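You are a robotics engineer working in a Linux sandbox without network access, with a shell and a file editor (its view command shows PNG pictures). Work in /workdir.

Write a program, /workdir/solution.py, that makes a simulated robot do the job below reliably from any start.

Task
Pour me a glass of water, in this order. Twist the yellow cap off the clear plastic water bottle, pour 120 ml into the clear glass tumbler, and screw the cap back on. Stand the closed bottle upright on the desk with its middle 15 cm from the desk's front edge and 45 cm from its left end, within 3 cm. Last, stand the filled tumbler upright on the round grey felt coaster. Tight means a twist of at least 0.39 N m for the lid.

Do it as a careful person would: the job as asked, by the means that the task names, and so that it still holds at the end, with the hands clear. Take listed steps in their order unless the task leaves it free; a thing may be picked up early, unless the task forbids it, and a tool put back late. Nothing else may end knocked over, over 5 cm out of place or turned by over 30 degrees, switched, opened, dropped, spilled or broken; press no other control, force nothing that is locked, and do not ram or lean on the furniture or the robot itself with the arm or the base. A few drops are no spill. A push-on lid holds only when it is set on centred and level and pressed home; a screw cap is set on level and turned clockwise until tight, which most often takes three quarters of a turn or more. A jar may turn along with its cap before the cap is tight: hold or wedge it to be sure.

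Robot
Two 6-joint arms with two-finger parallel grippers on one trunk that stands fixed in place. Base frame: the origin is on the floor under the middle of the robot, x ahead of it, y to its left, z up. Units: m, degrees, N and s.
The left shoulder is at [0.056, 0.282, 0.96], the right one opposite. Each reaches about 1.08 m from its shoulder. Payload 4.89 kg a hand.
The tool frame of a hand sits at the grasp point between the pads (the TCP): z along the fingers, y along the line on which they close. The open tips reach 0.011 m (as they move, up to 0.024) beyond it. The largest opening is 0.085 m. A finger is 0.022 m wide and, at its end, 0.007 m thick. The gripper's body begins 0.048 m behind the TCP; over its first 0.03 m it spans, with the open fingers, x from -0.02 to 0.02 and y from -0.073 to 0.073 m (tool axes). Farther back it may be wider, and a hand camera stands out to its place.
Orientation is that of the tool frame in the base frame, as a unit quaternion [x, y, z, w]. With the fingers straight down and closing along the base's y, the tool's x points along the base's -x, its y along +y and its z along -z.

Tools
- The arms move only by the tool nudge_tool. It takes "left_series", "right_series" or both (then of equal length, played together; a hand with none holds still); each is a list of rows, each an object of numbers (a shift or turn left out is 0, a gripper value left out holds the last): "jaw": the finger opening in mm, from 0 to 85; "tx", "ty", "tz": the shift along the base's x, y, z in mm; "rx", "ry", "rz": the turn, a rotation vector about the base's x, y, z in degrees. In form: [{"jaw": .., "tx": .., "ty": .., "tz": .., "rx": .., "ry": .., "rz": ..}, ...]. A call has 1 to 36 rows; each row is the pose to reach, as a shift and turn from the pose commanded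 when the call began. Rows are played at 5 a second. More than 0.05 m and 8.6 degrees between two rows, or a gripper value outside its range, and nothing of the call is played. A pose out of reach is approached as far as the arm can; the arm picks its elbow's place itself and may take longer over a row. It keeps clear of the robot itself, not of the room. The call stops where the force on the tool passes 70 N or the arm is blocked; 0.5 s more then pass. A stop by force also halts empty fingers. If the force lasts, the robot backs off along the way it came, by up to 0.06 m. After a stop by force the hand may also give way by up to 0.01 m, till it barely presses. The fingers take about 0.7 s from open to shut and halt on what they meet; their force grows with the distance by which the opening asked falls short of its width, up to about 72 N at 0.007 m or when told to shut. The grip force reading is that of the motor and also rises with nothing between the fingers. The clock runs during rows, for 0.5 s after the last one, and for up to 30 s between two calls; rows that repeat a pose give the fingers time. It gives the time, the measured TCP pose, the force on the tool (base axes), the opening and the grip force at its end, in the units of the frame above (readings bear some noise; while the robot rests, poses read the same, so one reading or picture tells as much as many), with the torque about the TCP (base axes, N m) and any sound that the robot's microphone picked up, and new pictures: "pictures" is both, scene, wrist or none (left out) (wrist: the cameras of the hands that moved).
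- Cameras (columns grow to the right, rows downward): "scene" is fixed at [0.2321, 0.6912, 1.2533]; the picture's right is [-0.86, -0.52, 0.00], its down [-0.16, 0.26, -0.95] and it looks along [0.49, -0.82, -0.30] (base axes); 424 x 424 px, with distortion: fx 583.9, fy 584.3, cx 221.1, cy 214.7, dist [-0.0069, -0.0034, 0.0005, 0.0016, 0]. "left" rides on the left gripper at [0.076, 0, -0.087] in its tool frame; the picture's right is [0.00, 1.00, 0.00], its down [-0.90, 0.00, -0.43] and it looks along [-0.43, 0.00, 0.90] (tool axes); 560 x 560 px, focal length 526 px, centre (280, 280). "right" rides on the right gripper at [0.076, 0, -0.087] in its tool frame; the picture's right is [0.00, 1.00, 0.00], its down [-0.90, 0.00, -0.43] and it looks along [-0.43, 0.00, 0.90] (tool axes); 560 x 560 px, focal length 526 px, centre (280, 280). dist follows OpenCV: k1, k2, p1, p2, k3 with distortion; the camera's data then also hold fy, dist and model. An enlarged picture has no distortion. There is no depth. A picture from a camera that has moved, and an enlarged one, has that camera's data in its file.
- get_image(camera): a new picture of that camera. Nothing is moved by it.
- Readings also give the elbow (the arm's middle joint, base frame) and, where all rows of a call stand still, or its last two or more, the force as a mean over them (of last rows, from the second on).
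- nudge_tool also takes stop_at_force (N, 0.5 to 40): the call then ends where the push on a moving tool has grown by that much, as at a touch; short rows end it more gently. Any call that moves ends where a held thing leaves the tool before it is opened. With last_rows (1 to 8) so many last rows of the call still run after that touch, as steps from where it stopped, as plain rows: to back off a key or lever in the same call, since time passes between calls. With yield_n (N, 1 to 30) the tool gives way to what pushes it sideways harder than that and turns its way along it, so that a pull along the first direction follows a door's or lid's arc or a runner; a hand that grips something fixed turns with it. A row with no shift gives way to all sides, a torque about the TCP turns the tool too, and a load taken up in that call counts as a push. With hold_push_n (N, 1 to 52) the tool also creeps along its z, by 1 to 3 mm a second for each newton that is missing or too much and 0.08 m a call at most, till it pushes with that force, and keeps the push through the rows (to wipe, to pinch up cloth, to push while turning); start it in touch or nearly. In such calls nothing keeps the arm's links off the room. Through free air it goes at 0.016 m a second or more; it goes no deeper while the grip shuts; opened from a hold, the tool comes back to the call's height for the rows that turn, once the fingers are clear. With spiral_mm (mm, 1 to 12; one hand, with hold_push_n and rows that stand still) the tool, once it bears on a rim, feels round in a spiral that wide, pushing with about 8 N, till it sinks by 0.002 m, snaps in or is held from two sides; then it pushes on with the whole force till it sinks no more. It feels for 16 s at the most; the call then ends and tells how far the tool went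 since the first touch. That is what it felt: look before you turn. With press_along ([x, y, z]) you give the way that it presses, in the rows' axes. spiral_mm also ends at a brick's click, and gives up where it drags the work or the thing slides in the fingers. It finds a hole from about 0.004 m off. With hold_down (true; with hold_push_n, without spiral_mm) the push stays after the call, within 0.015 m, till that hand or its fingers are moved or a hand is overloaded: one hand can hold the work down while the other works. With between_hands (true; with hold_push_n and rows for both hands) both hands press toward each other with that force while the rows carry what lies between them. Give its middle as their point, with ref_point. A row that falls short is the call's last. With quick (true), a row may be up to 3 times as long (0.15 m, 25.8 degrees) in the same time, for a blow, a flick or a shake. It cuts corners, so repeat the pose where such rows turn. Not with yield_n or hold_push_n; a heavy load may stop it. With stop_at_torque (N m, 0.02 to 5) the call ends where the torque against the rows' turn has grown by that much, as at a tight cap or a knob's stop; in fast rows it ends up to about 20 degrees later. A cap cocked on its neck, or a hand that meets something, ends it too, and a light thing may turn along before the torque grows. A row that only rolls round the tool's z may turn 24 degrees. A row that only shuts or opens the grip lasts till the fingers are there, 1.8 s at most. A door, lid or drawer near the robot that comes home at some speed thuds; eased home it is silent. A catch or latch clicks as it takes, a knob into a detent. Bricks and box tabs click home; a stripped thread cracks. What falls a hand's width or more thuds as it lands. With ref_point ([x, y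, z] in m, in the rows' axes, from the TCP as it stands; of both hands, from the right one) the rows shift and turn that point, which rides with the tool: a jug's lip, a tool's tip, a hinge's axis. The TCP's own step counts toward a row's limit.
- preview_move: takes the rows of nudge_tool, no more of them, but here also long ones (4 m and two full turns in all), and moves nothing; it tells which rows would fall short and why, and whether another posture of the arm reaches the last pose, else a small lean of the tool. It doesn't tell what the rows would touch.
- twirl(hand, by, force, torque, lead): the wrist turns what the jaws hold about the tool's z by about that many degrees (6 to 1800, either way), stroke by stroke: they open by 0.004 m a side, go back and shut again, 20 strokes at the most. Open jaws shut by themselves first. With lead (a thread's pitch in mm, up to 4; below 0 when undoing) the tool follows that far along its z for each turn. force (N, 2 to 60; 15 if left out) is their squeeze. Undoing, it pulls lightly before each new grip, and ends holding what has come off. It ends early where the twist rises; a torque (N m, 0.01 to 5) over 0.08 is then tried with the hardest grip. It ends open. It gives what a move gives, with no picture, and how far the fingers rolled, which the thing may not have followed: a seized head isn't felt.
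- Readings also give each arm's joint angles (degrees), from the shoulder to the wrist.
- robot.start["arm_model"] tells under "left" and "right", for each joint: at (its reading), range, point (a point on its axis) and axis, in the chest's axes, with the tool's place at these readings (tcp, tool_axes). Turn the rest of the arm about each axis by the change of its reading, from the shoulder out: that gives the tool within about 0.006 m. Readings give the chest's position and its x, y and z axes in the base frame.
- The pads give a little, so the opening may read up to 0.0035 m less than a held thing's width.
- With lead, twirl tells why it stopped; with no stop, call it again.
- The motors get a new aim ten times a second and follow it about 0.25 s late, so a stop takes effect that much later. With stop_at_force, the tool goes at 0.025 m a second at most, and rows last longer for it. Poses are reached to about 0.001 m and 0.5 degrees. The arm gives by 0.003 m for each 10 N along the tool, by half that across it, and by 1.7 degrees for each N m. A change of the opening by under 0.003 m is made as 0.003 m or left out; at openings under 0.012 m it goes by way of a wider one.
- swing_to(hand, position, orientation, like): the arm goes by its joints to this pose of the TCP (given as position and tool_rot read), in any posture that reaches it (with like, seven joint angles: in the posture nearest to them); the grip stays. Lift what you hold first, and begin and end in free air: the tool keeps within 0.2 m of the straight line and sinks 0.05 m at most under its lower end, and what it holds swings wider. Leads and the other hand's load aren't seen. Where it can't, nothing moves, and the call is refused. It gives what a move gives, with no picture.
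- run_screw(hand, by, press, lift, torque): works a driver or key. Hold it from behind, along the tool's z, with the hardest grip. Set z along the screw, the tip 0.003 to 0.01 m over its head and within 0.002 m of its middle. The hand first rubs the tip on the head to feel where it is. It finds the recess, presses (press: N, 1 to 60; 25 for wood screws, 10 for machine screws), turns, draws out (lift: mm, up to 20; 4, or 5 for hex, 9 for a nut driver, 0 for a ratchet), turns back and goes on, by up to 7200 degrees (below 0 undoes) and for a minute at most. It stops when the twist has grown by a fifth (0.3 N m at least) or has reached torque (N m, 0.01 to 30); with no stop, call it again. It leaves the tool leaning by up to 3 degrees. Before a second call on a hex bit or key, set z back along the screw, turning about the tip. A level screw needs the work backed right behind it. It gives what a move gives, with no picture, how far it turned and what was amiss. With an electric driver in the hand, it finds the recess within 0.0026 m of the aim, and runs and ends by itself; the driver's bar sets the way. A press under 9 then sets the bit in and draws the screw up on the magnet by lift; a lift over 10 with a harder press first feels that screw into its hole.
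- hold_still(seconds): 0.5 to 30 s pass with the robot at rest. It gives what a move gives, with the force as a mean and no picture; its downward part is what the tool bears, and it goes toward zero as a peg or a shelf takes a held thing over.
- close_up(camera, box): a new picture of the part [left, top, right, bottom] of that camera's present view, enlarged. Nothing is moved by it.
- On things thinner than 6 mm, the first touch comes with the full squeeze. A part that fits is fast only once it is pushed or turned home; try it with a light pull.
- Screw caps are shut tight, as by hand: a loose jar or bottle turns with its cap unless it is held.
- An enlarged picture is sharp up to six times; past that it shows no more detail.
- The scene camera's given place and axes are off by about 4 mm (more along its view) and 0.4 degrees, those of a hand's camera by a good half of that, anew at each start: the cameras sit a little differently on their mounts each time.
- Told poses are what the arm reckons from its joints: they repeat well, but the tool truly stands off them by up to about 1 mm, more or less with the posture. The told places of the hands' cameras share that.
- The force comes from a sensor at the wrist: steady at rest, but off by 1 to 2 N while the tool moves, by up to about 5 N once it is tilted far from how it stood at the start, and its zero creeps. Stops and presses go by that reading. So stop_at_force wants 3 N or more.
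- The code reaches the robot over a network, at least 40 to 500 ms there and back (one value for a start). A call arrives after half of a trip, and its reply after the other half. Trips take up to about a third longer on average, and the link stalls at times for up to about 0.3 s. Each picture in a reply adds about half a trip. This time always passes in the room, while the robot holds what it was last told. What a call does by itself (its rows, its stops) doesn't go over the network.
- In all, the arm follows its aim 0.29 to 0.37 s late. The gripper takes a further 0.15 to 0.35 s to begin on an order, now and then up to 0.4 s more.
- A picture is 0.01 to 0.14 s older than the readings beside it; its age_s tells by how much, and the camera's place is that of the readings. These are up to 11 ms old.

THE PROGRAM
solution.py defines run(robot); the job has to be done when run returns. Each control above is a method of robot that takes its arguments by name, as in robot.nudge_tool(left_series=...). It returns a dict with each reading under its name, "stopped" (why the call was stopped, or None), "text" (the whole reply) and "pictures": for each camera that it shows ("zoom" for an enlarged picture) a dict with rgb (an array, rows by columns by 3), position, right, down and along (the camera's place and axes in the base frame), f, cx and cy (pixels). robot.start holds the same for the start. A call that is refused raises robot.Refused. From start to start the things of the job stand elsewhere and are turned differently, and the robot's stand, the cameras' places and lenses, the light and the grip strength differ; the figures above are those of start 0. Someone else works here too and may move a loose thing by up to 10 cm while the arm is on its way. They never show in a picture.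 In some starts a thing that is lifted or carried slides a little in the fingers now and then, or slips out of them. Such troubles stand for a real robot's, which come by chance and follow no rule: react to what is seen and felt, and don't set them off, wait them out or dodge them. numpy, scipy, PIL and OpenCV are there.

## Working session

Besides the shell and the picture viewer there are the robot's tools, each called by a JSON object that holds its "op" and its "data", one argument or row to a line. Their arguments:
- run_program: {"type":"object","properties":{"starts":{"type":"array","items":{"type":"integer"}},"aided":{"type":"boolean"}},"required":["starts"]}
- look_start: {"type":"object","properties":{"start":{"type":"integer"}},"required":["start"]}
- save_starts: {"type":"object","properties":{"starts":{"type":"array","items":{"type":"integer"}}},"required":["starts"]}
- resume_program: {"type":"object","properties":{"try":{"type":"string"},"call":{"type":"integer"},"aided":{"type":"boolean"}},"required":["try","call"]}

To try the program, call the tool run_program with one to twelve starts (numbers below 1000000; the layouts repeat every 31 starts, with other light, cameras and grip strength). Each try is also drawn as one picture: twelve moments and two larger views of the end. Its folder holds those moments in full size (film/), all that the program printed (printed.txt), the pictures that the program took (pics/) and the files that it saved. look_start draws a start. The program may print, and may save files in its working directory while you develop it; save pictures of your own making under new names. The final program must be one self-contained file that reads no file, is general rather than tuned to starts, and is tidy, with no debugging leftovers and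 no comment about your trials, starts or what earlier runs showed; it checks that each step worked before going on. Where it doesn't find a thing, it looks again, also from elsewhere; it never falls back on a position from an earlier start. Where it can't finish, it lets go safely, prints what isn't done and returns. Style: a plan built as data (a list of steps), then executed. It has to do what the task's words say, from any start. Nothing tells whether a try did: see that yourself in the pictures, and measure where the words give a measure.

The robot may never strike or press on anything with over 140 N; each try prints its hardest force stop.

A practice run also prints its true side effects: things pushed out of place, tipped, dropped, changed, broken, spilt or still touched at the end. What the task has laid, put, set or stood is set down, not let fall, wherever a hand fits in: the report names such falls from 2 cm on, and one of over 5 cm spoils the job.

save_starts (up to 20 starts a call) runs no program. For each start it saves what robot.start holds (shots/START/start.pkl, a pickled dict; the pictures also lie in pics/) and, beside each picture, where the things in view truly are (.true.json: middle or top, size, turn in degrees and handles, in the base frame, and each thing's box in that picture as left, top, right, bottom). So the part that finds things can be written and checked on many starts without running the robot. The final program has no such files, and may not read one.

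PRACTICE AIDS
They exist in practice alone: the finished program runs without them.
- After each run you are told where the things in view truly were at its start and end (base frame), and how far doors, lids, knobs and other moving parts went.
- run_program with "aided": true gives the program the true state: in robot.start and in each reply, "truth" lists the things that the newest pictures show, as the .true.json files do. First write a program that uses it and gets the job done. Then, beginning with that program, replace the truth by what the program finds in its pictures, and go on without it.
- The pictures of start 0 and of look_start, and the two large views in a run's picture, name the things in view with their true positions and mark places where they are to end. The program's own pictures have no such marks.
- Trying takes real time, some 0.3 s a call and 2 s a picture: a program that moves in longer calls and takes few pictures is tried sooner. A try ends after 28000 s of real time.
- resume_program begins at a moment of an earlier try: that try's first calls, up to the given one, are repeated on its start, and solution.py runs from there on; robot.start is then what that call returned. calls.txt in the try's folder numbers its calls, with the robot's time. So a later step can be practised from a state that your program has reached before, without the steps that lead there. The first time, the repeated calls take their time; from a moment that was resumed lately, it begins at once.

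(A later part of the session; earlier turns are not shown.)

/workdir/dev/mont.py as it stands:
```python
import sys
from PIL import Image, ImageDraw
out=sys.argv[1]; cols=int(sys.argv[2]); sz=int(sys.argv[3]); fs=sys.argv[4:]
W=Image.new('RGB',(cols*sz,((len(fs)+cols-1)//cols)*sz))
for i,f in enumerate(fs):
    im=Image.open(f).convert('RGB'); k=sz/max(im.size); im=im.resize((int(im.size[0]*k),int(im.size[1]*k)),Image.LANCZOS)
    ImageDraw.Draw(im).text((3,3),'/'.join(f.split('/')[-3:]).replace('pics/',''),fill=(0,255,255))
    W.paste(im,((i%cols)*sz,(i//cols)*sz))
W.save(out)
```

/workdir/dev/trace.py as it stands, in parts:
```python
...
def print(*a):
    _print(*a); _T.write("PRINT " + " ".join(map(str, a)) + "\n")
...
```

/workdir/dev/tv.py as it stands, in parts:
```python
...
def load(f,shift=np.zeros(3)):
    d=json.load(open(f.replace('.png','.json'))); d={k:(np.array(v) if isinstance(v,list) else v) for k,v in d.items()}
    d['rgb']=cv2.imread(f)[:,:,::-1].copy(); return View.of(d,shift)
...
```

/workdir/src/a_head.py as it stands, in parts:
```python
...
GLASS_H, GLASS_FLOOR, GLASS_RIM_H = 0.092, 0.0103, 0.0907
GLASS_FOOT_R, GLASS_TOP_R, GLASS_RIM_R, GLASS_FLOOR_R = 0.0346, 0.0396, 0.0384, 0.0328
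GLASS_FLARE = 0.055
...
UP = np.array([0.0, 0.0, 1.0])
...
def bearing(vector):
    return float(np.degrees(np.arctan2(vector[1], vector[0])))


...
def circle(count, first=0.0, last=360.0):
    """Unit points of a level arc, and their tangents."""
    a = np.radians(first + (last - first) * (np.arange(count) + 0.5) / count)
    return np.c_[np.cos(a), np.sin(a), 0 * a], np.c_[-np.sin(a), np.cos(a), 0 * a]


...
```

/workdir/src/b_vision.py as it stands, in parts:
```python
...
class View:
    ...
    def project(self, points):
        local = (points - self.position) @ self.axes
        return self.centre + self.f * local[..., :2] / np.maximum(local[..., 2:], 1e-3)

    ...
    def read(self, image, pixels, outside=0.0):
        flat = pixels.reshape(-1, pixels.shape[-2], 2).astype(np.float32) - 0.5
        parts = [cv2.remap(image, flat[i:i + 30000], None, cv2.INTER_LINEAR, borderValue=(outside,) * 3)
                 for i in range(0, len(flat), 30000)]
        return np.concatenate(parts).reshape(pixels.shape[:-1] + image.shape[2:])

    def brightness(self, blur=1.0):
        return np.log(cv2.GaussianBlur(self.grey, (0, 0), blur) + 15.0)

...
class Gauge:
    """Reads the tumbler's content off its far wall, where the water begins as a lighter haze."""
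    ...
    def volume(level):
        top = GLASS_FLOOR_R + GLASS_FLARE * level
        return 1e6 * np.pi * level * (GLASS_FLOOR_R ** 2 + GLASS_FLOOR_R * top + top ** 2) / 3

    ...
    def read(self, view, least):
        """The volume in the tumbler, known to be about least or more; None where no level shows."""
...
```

```bash
cd /workdir; ls runs/011_start0/pics/*zoom.png | wc -l; python3 dev/mont.py pics/m1.png 6 300 $(ls runs/011_start0/pics/*zoom.png | sed -n '8,37p'); for s in 1 2 3; do echo start $s; grep -E "# (level|pour)" runs/011_start$s/trace.txt | awk '/level/{l=$3" "$4" "$5; if(p)print "   level",l; p=1} /pour/{print $3,$4,$5,$6,"|",l; p=0}' | awk '$1>68' ; done
```

```text
36
start 1
70.5000 0.0000 0.0000 1.2515 | 3.3855 0.0108 0.0104
73.0000 0.0000 0.0000 1.2420 | 155.2878 0.0126 0.0108
75.5000 0.0000 0.0000 1.2470 | 156.8417 0.0140 0.0086
77.0000 0.0000 0.0000 1.2635 | 156.8417 0.0139 0.0127
78.5000 0.0000 0.0000 1.2420 | 159.1763 0.0143 0.0107
80.0000 0.0000 0.0000 1.2515 | 176.4304 0.0127 0.0094
81.5000 0.0000 0.0000 1.2570 | 185.9415 0.0168 0.0127
83.0000 21.9219 8.6894 1.2455 | 21.8640 1.0024 0.0424
82.5362 32.3879 12.9461 1.2450 | 32.9717 0.9427 0.0622
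80.7478 35.7793 5.5610 1.2520 | 35.7670 0.9908 0.0431
81.2608 35.7793 1.4209 1.1985 | 35.0675 1.0029 0.0444
82.8188 35.9703 0.0777 1.2485 | 36.4670 0.7095 0.1737
84.4419 52.7424 6.4945 1.3020 | 52.6943 0.2599 0.0508
84.6715 65.4497 11.8878 1.2415 | 65.5653 0.2516 0.0552
83.2165 73.3657 8.2254 1.2485 | 73.5055 0.2371 0.0593
82.8965 73.8895 3.3699 1.2635 | 73.5055 0.2335 0.0194
84.1063 73.8895 0.2087 1.2470 | 66.2848 0.1836 0.0194
85.7274 82.0712 3.2675 1.2420 | 82.2324 0.2141 0.0539
86.9484 97.0718 9.2868 1.2515 | 96.9280 0.1957 0.0793
85.0712 109.3979 10.9650 1.2470 | 109.5683 0.1934 0.0731
   level 103.6028 0.1613 0.0286
83.0712 104.1126 0.0000 1.0000 | 103.6028 0.1613 0.0286
84.0244 104.1126 -0.0000 1.3040 | 103.6028 0.1496 0.0257
85.2675 113.0704 3.5145 1.2585 | 113.3123 0.1987 0.0554
84.8413 114.7352 4.1836 1.2585 | 114.8132 0.1831 0.0265
   level 105.8363 0.1661 0.0352
82.8413 108.0589 0.0000 1.0000 | 105.8363 0.1661 0.0352
83.5578 108.0589 0.0000 1.2130 | 105.8363 0.1661 0.0263
84.4268 108.0589 0.0000 1.2635 | 106.5818 0.1682 0.0205
85.3321 108.0589 -0.0000 1.2520 | 105.8363 0.1627 0.0187
86.2291 115.5456 3.0376 1.2515 | 114.8132 0.1865 0.0541
   level 120.0815 0.2085 0.0557
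84.2291 120.0953 0.0000 1.0000 | 120.0815 0.2085 0.0557
start 2
70.5000 0.0000 0.0000 1.1395 | 44.1973 0.0092 0.0083
73.0000 0.0000 0.0000 1.1515 | 178.0106 0.0158 0.0129
75.5000 0.0000 0.0000 1.1510 | 159.1763 0.0176 0.0109
77.0000 0.0000 0.0000 1.1410 | 162.2958 0.0131 0.0120
78.5000 0.0000 0.0000 1.1510 | 160.7351 0.0185 0.0169
80.0000 19.1447 8.4439 1.1495 | 19.1055 0.8862 0.0338
79.6425 25.0510 10.4379 1.2000 | 24.6299 0.8230 0.0438
78.6712 29.0499 4.3178 1.1495 | 29.4879 0.6242 0.1347
79.4994 29.0499 1.7931 1.1110 | 28.0976 0.6736 0.0332
80.9437 31.7055 1.1544 1.1630 | 31.5768 0.8278 0.0273
82.4556 47.6748 8.0556 1.1395 | 47.7296 0.7206 0.1540
82.2119 63.3588 13.9358 1.1345 | 63.4097 0.7067 0.1914
80.5101 70.2769 9.8414 1.1530 | 70.6116 0.7176 0.1441
79.7487 70.2769 2.9538 1.1560 | 69.8893 0.8527 0.0322
80.9759 70.2769 -0.0000 1.1560 | 69.8893 0.8499 0.0314
82.4787 70.4001 0.0542 1.1480 | 69.8893 0.4792 0.1117
83.9711 71.5667 0.5403 1.1975 | 72.0577 0.4132 0.1882
85.5278 100.9961 13.0152 1.1575 | 100.6315 0.1597 0.0577
start 3
70.5000 0.0000 0.0000 1.0940 | 157.6194 0.0073 0.0065
73.0000 0.0000 0.0000 1.0495 | 154.5116 0.0084 0.0056
75.5000 0.0000 0.0000 1.0545 | 157.6194 0.0100 0.0063
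77.0000 0.0000 0.0000 1.1040 | 193.9216 0.0087 0.0082
78.5000 0.0000 0.0000 1.0545 | 161.5152 0.0083 0.0050
80.0000 0.0000 0.0000 1.0545 | 160.7351 0.0084 0.0059
81.5000 0.0000 0.0000 1.0990 | 2.0300 0.0211 0.0095
83.0000 23.9823 11.2376 1.0495 | 24.6299 1.0956 0.0440
81.9406 37.9412 18.0833 1.0445 | 37.8683 1.1619 0.0256
80.3739 40.1814 7.3954 1.0940 | 39.9738 1.1058 0.0510
80.3204 40.1814 1.0765 1.0545 | 39.9738 1.1888 0.0292
81.6913 40.7355 0.2663 1.0545 | 40.6766 0.9201 0.1174
83.0621 115.9864 34.4460 1.1010 | 115.5644 1.1473 0.0411
   level 160.7351 0.0092 0.0022
81.0621 115.9864 0.0000 1.0000 | 160.7351 0.0092 0.0022
81.6021 115.9864 -0.0000 1.0990 | 194.7223 0.0135 0.0125
82.1956 115.9864 -0.0000 1.0995 | 195.5235 0.0063 0.0058
82.7893 115.9864 -0.0000 1.0515 | 196.3252 0.0157 0.0084
83.3571 115.9864 0.0000 1.0625 | 196.3252 0.0091 0.0079
83.9309 115.9864 0.0000 1.1110 | 197.9301 0.0117 0.0063
84.5308 115.9864 0.0000 1.0895 | 157.6194 0.0085 0.0066
85.1192 115.9864 -0.0000 1.0940 | 197.9301 0.0134 0.0092
85.7099 115.9864 0.0000 1.0495 | 156.0645 0.0089 0.0030
86.2767 115.9864 -0.0000 1.0565 | 110.3162 0.2087 0.0066
86.8472 119.9826 1.7919 1.1110 | 120.0815 0.1935 0.0559
```

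View /workdir/pics/m1.png

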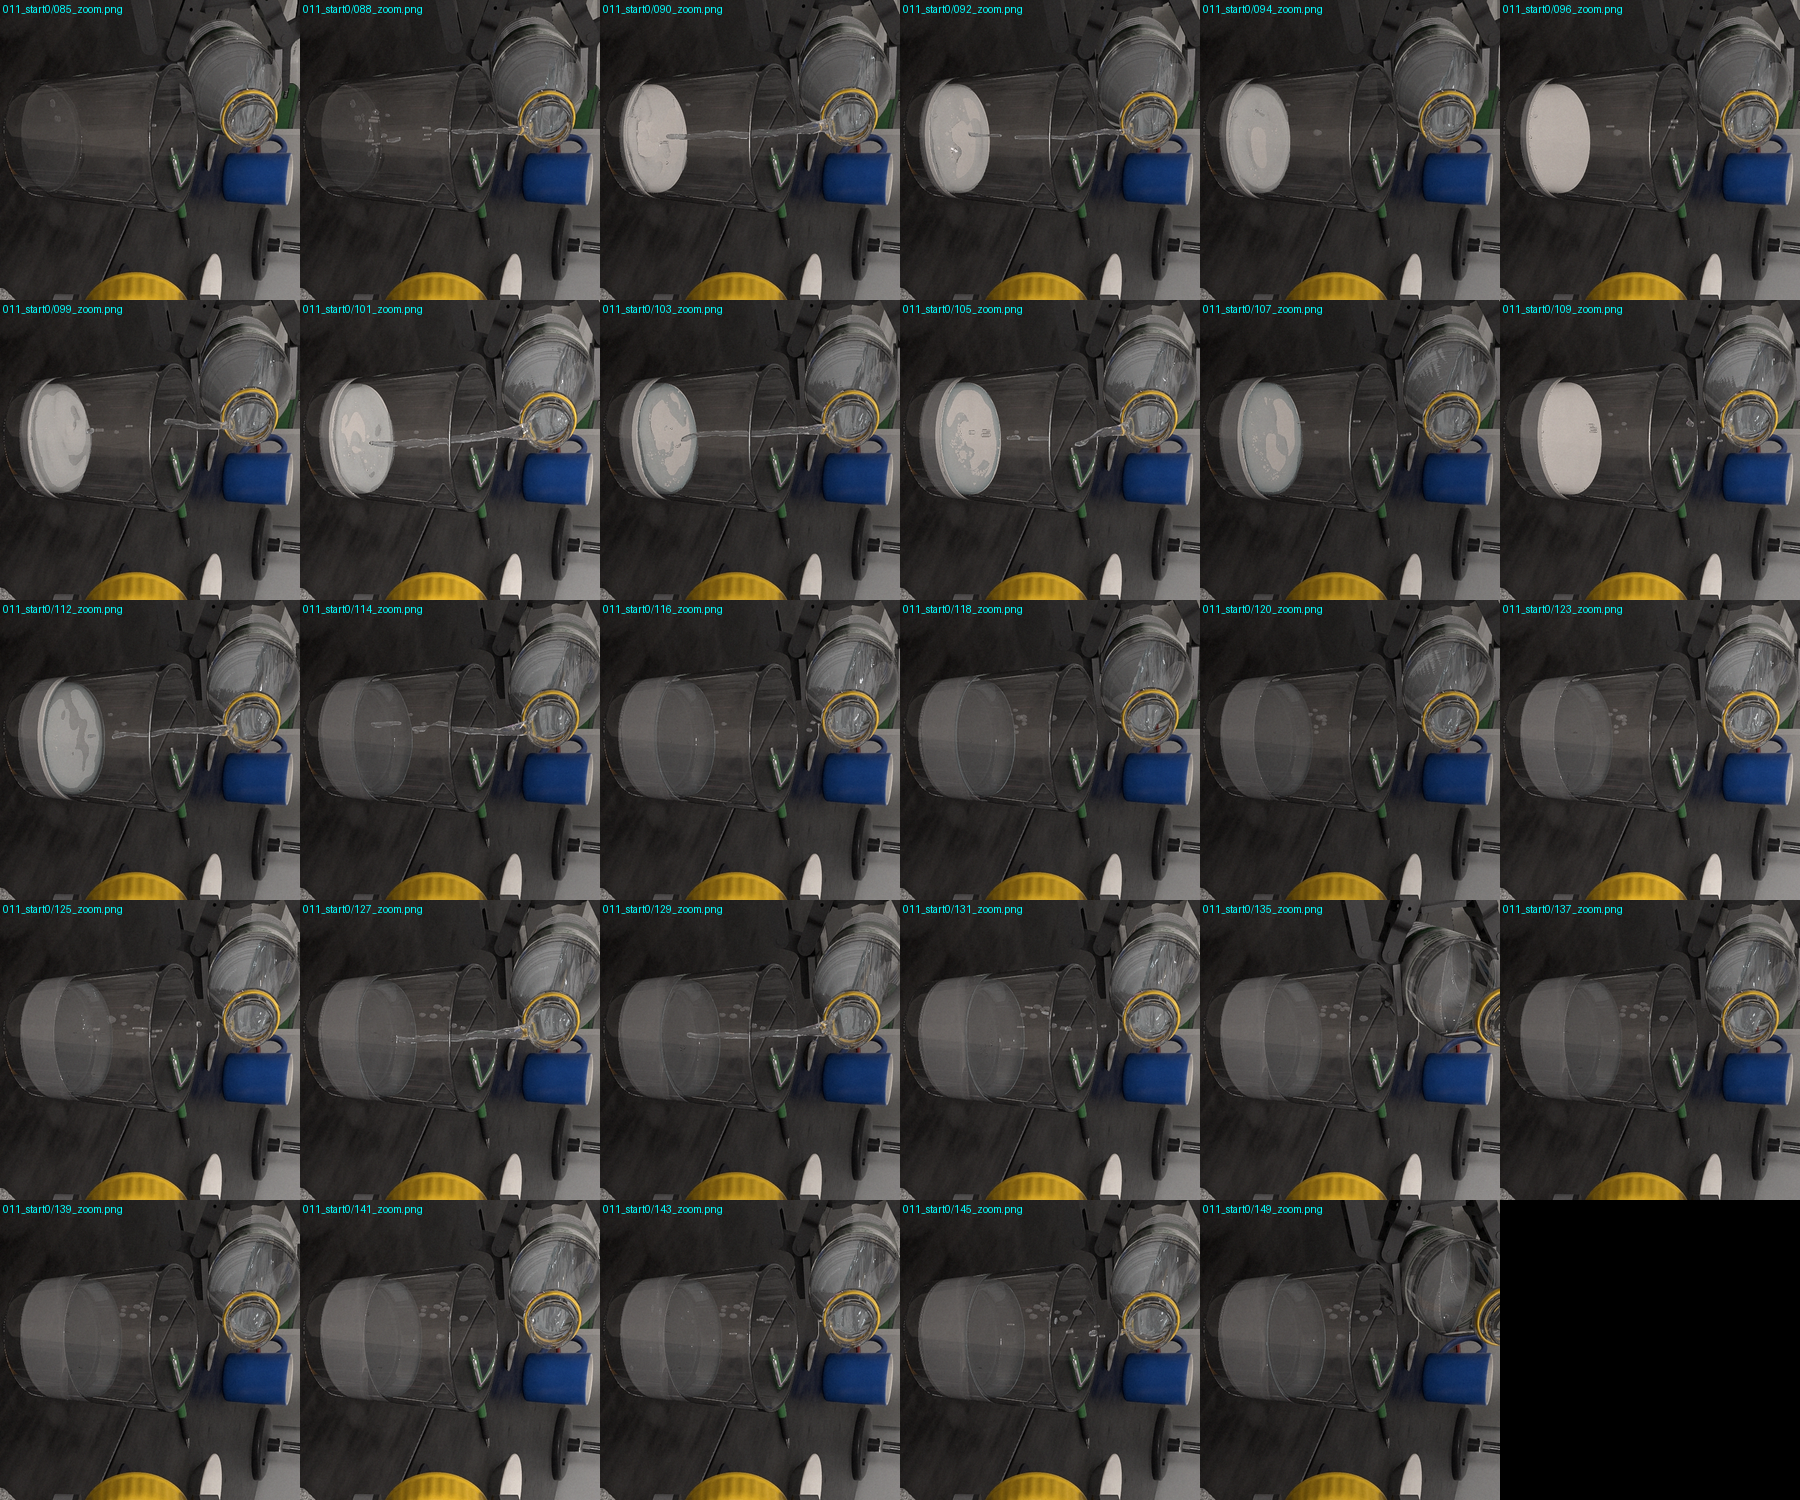

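```bash
cd /workdir; python3 dev/mont.py pics/m1.png 6 300 $(ls runs/011_start3/pics/*zoom.png | tail -20); cat dev/t7.py; cat dev/tv.py; grep -B3 -A8 "pour 81.69" runs/011_start3/trace.txt | cut -c1-200
```

```text
from tv import *
d='../runs/006_start0/pics/'
names=[138,149,168,177,186,195,203,214]
V=[load(f'{d}{n}_right.png') for n in names]
def fit_glass(view,place):
    foot=at(place)
    for reach,step,spread in ((0.004,0.001,1.5),(0.0012,0.0003,0.8)):
        feet=foot+grid(*[around(reach,step)]*3); s=glass_match(view,feet,spread); foot=feet[s.argmax()]
    return foot,s.max()
for v in V[:4]: f,s=fit_glass(v,(0.838,-0.045)); print(f*1000,s)
foot,_=fit_glass(V[0],(0.838,-0.045))
H=np.arange(-0.008,0.06,0.00025)
b=bearing(foot-V[0].position); ring=circle(64,b-70,b+70)[0]
P=foot+(GLASS_FLOOR_R+GLASS_FLARE*H)[:,None,None]*ring+(GLASS_FLOOR+H)[:,None,None]*UP
U=[v.read(cv2.GaussianBlur(v.grey,(0,0),0.6),v.project(P)) for v in V]
cols=[]
for u in U:
    a=cv2.resize(np.clip((u[::-1]-20)*3,0,255),(190,272)); b=cv2.resize(np.clip(100+(u-U[0])[::-1]*6,0,255),(190,272))
    c=np.full((272,190),255,np.float32); p=np.median(u-U[0],1)[::-1]
    for k in range(0,60,10): c[int(271-(k+8)*4)]=200
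    c[:,30]=200
    cv2.polylines(c,[np.c_[30+p*6,np.arange(272)].astype(np.int32)],False,0)
    cols.append(np.vstack([a,b,c]))
cv2.imwrite('/tmp/m.png',np.hstack(cols).astype(np.uint8))
import sys,json,time,glob
def note(*a): pass
exec(''.join(open(f).read() for f in sorted(glob.glob('/workdir/src/[a-e]_*.py'))))
np.set_printoptions(precision=1,suppress=True,linewidth=200)
def load(f,shift=np.zeros(3)):
    d=json.load(open(f.replace('.png','.json'))); d={k:(np.array(v) if isinstance(v,list) else v) for k,v in d.items()}
    d['rgb']=cv2.imread(f)[:,:,::-1].copy(); return View.of(d,shift)
def truth(i):
    T={}
    for c in ['scene','left','right']:
        for t in json.load(open(f'/workdir/shots/{i%31}/pics/000_{c}.true.json'))['things']: T.setdefault(t['name'],np.array(t.get('centre',t.get('top')))[:2])
    return T
112 t=None [515] close {'camera': 'right', 'box': [135, 0, 467, 332]}
      T water bottle [0.877, -0.064, 0.863] tilt 82 yaw 109.0 z [0.812, 0.914]
   # level 40.6766 0.9201 0.1174
   # pour 81.6913 40.7355 0.2663 1.0545
113 t=160.2 [526] nudge  l n=1  p=[0.8841, -0.0495, 0.8645] j6=-82.9 w=0.0628 F=[-3.8, -1.2, -5.9] M=[-0.16, -0.2, 0.25]
114 t=None [529] close {'camera': 'right', 'box': [135, 0, 467, 332]}
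      T water bottle [0.878, -0.063, 0.867] tilt 83 yaw 112.0 z [0.818, 0.915]
   # level 115.5644 1.1473 0.0411
   # pour 83.0621 115.9864 34.4460 1.1010
115 t=161.9 [545] nudge  l n=4  p=[0.8803, -0.0602, 0.8466] j6=-61.7 w=0.0628 F=[-4.0, -0.9, -5.5] M=[-0.18, -0.14, 0.21]
116 t=162.9 [549] hold_ {'seconds': 0.5} L[-4.19, -0.92, -5.94] R[1.06, -1.73, 1.13]
117 t=None [551] close {'camera': 'right', 'box': [135, 0, 467, 332]}
```

View /workdir/pics/m1.png

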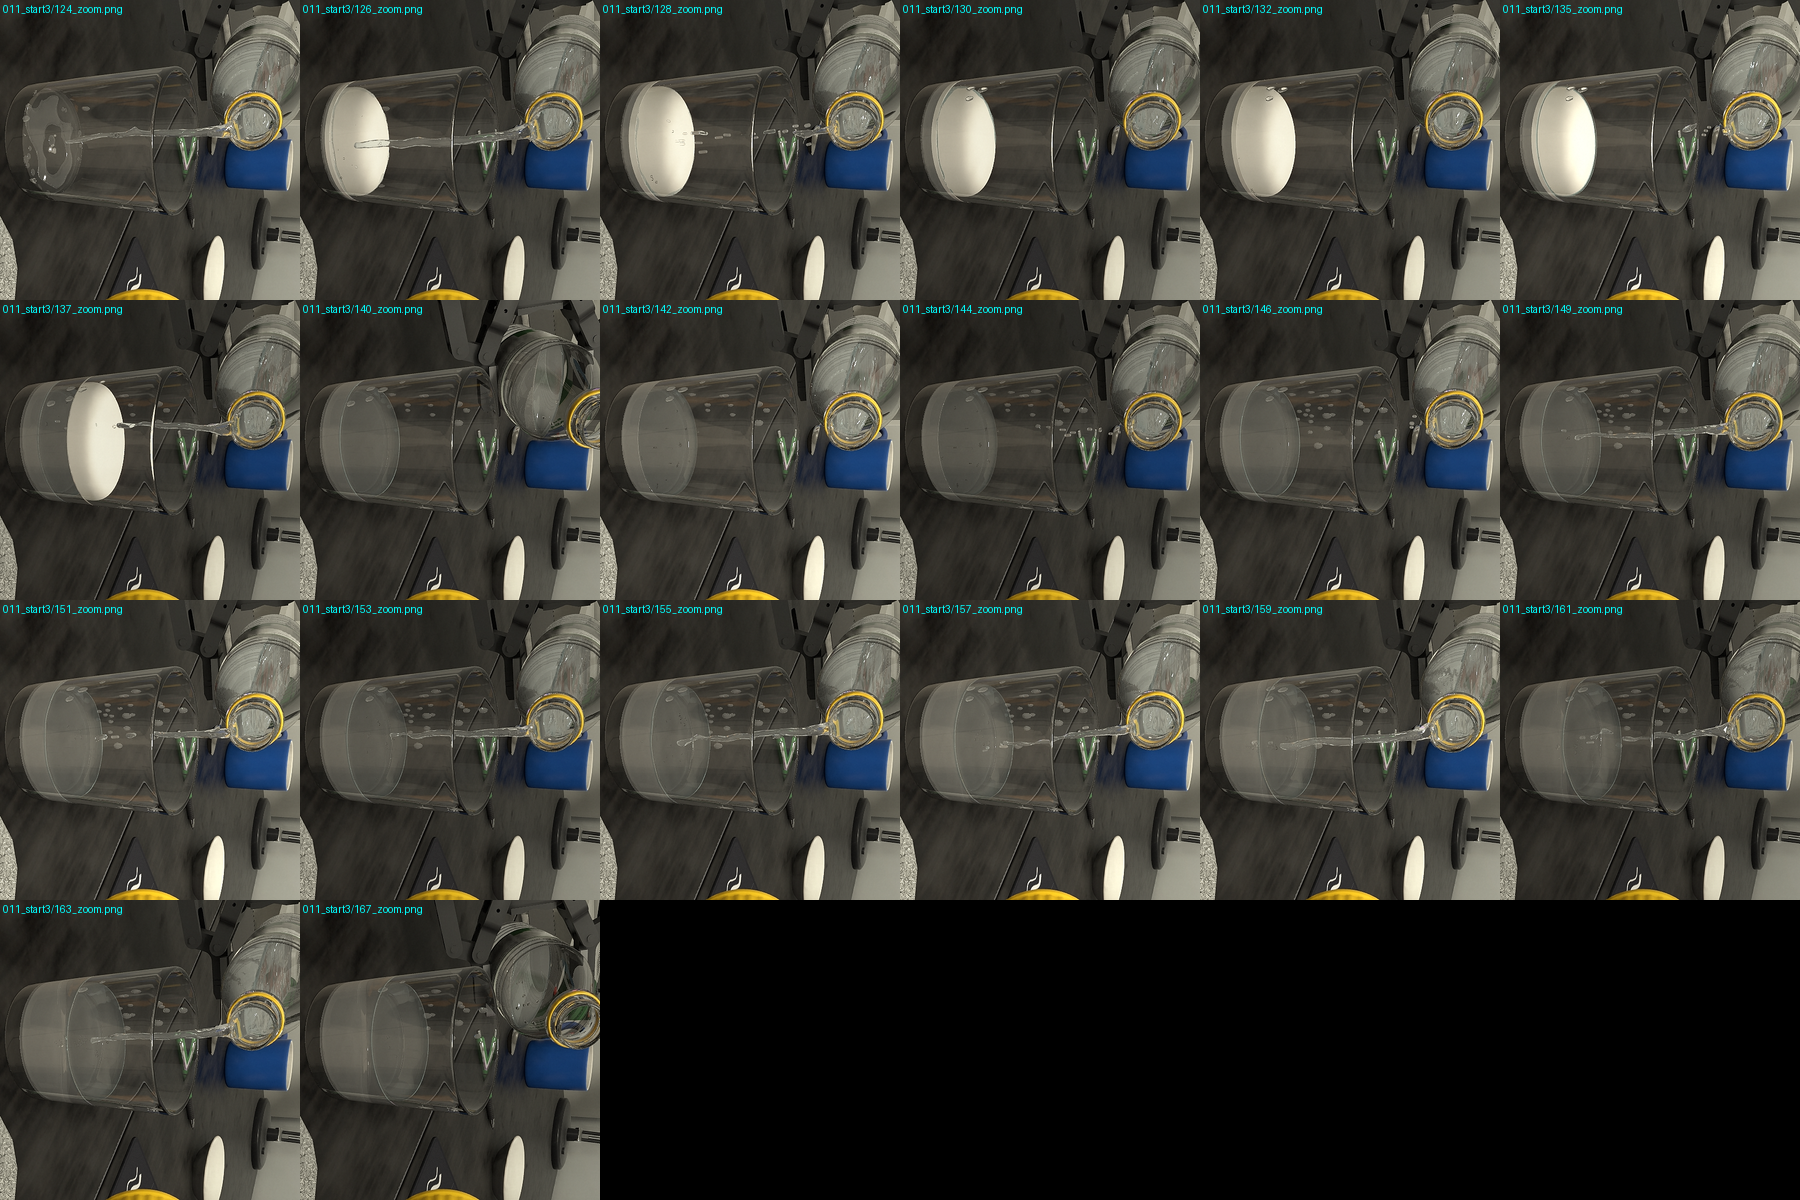

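```bash
cd /workdir/dev; cat > lv.py <<'E'
from tv import *
import re
def pourset(run):
    tr=open(f'/workdir/runs/{run}/trace.txt').read()
    vec=lambda s:np.array([float(x) for x in s.split()])
    shift=vec(re.findall(r'# shift right \((.*?)\)',tr)[-1]); foot=vec(re.findall(r'# foot \((.*?)\)',tr)[0])
    fs=sorted(glob.glob(f'/workdir/runs/{run}/pics/*_zoom.png'))
    return [load(f,shift) for f in fs],foot,fs
H=np.arange(-0.005,0.055,0.0002)
def wall(v,foot,far,span=55,dr=0):
    b=bearing(foot-v.position)+(0 if far else 180)
    return foot+(GLASS_FLOOR_R+dr+GLASS_FLARE*H)[:,None,None]*circle(60,b-span,b+span)[0]+(GLASS_FLOOR+H)[:,None,None]*UP
if __name__=='__main__':
    rows=[]
    for run in sys.argv[1:]:
        V,foot,fs=pourset(run); print(run,foot*1000,len(V))
        strips=[]
        for far in (1,0):
            P=wall(V[0],foot,far,55,-0.0015*far)
            U=[v.read(v.brightness(0.8),v.project(P)) for v in V]
            D=np.array([np.median(u-U[1],1) for u in U[7:]]); D-=np.median(D[:,-25:],1)[:,None]*far
            im=np.clip(60+D.T[::-1]*450,0,255).astype(np.uint8)
            im=cv2.resize(im,(im.shape[1]*22,450),interpolation=cv2.INTER_NEAREST)
            im=cv2.copyMakeBorder(im,0,4,0,max(0,900-im.shape[1]),cv2.BORDER_CONSTANT,value=0)[:,:900]
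            im=cv2.cvtColor(im,cv2.COLOR_GRAY2BGR)
            for ml in (0,40,80,120,160):
                h=np.interp(ml,Gauge.volume(H),H); y=int(450-(h+0.005)/0.06*450); im[y,::6]=(0,0,255)
            strips.append(im)
        rows.append(np.hstack(strips))
    cv2.imwrite('/workdir/pics/m1.png',np.vstack(rows))
E
python3 lv.py 011_start0 011_start1 011_start2 011_start3
```

```text
011_start0 [835.9 -44.9 751.6] 36
011_start1 [ 833.3 -137.   752.2] 41
011_start2 [ 785.2 -178.8  752.3] 26
011_start3 [ 835.8 -179.9  752. ] 33
```

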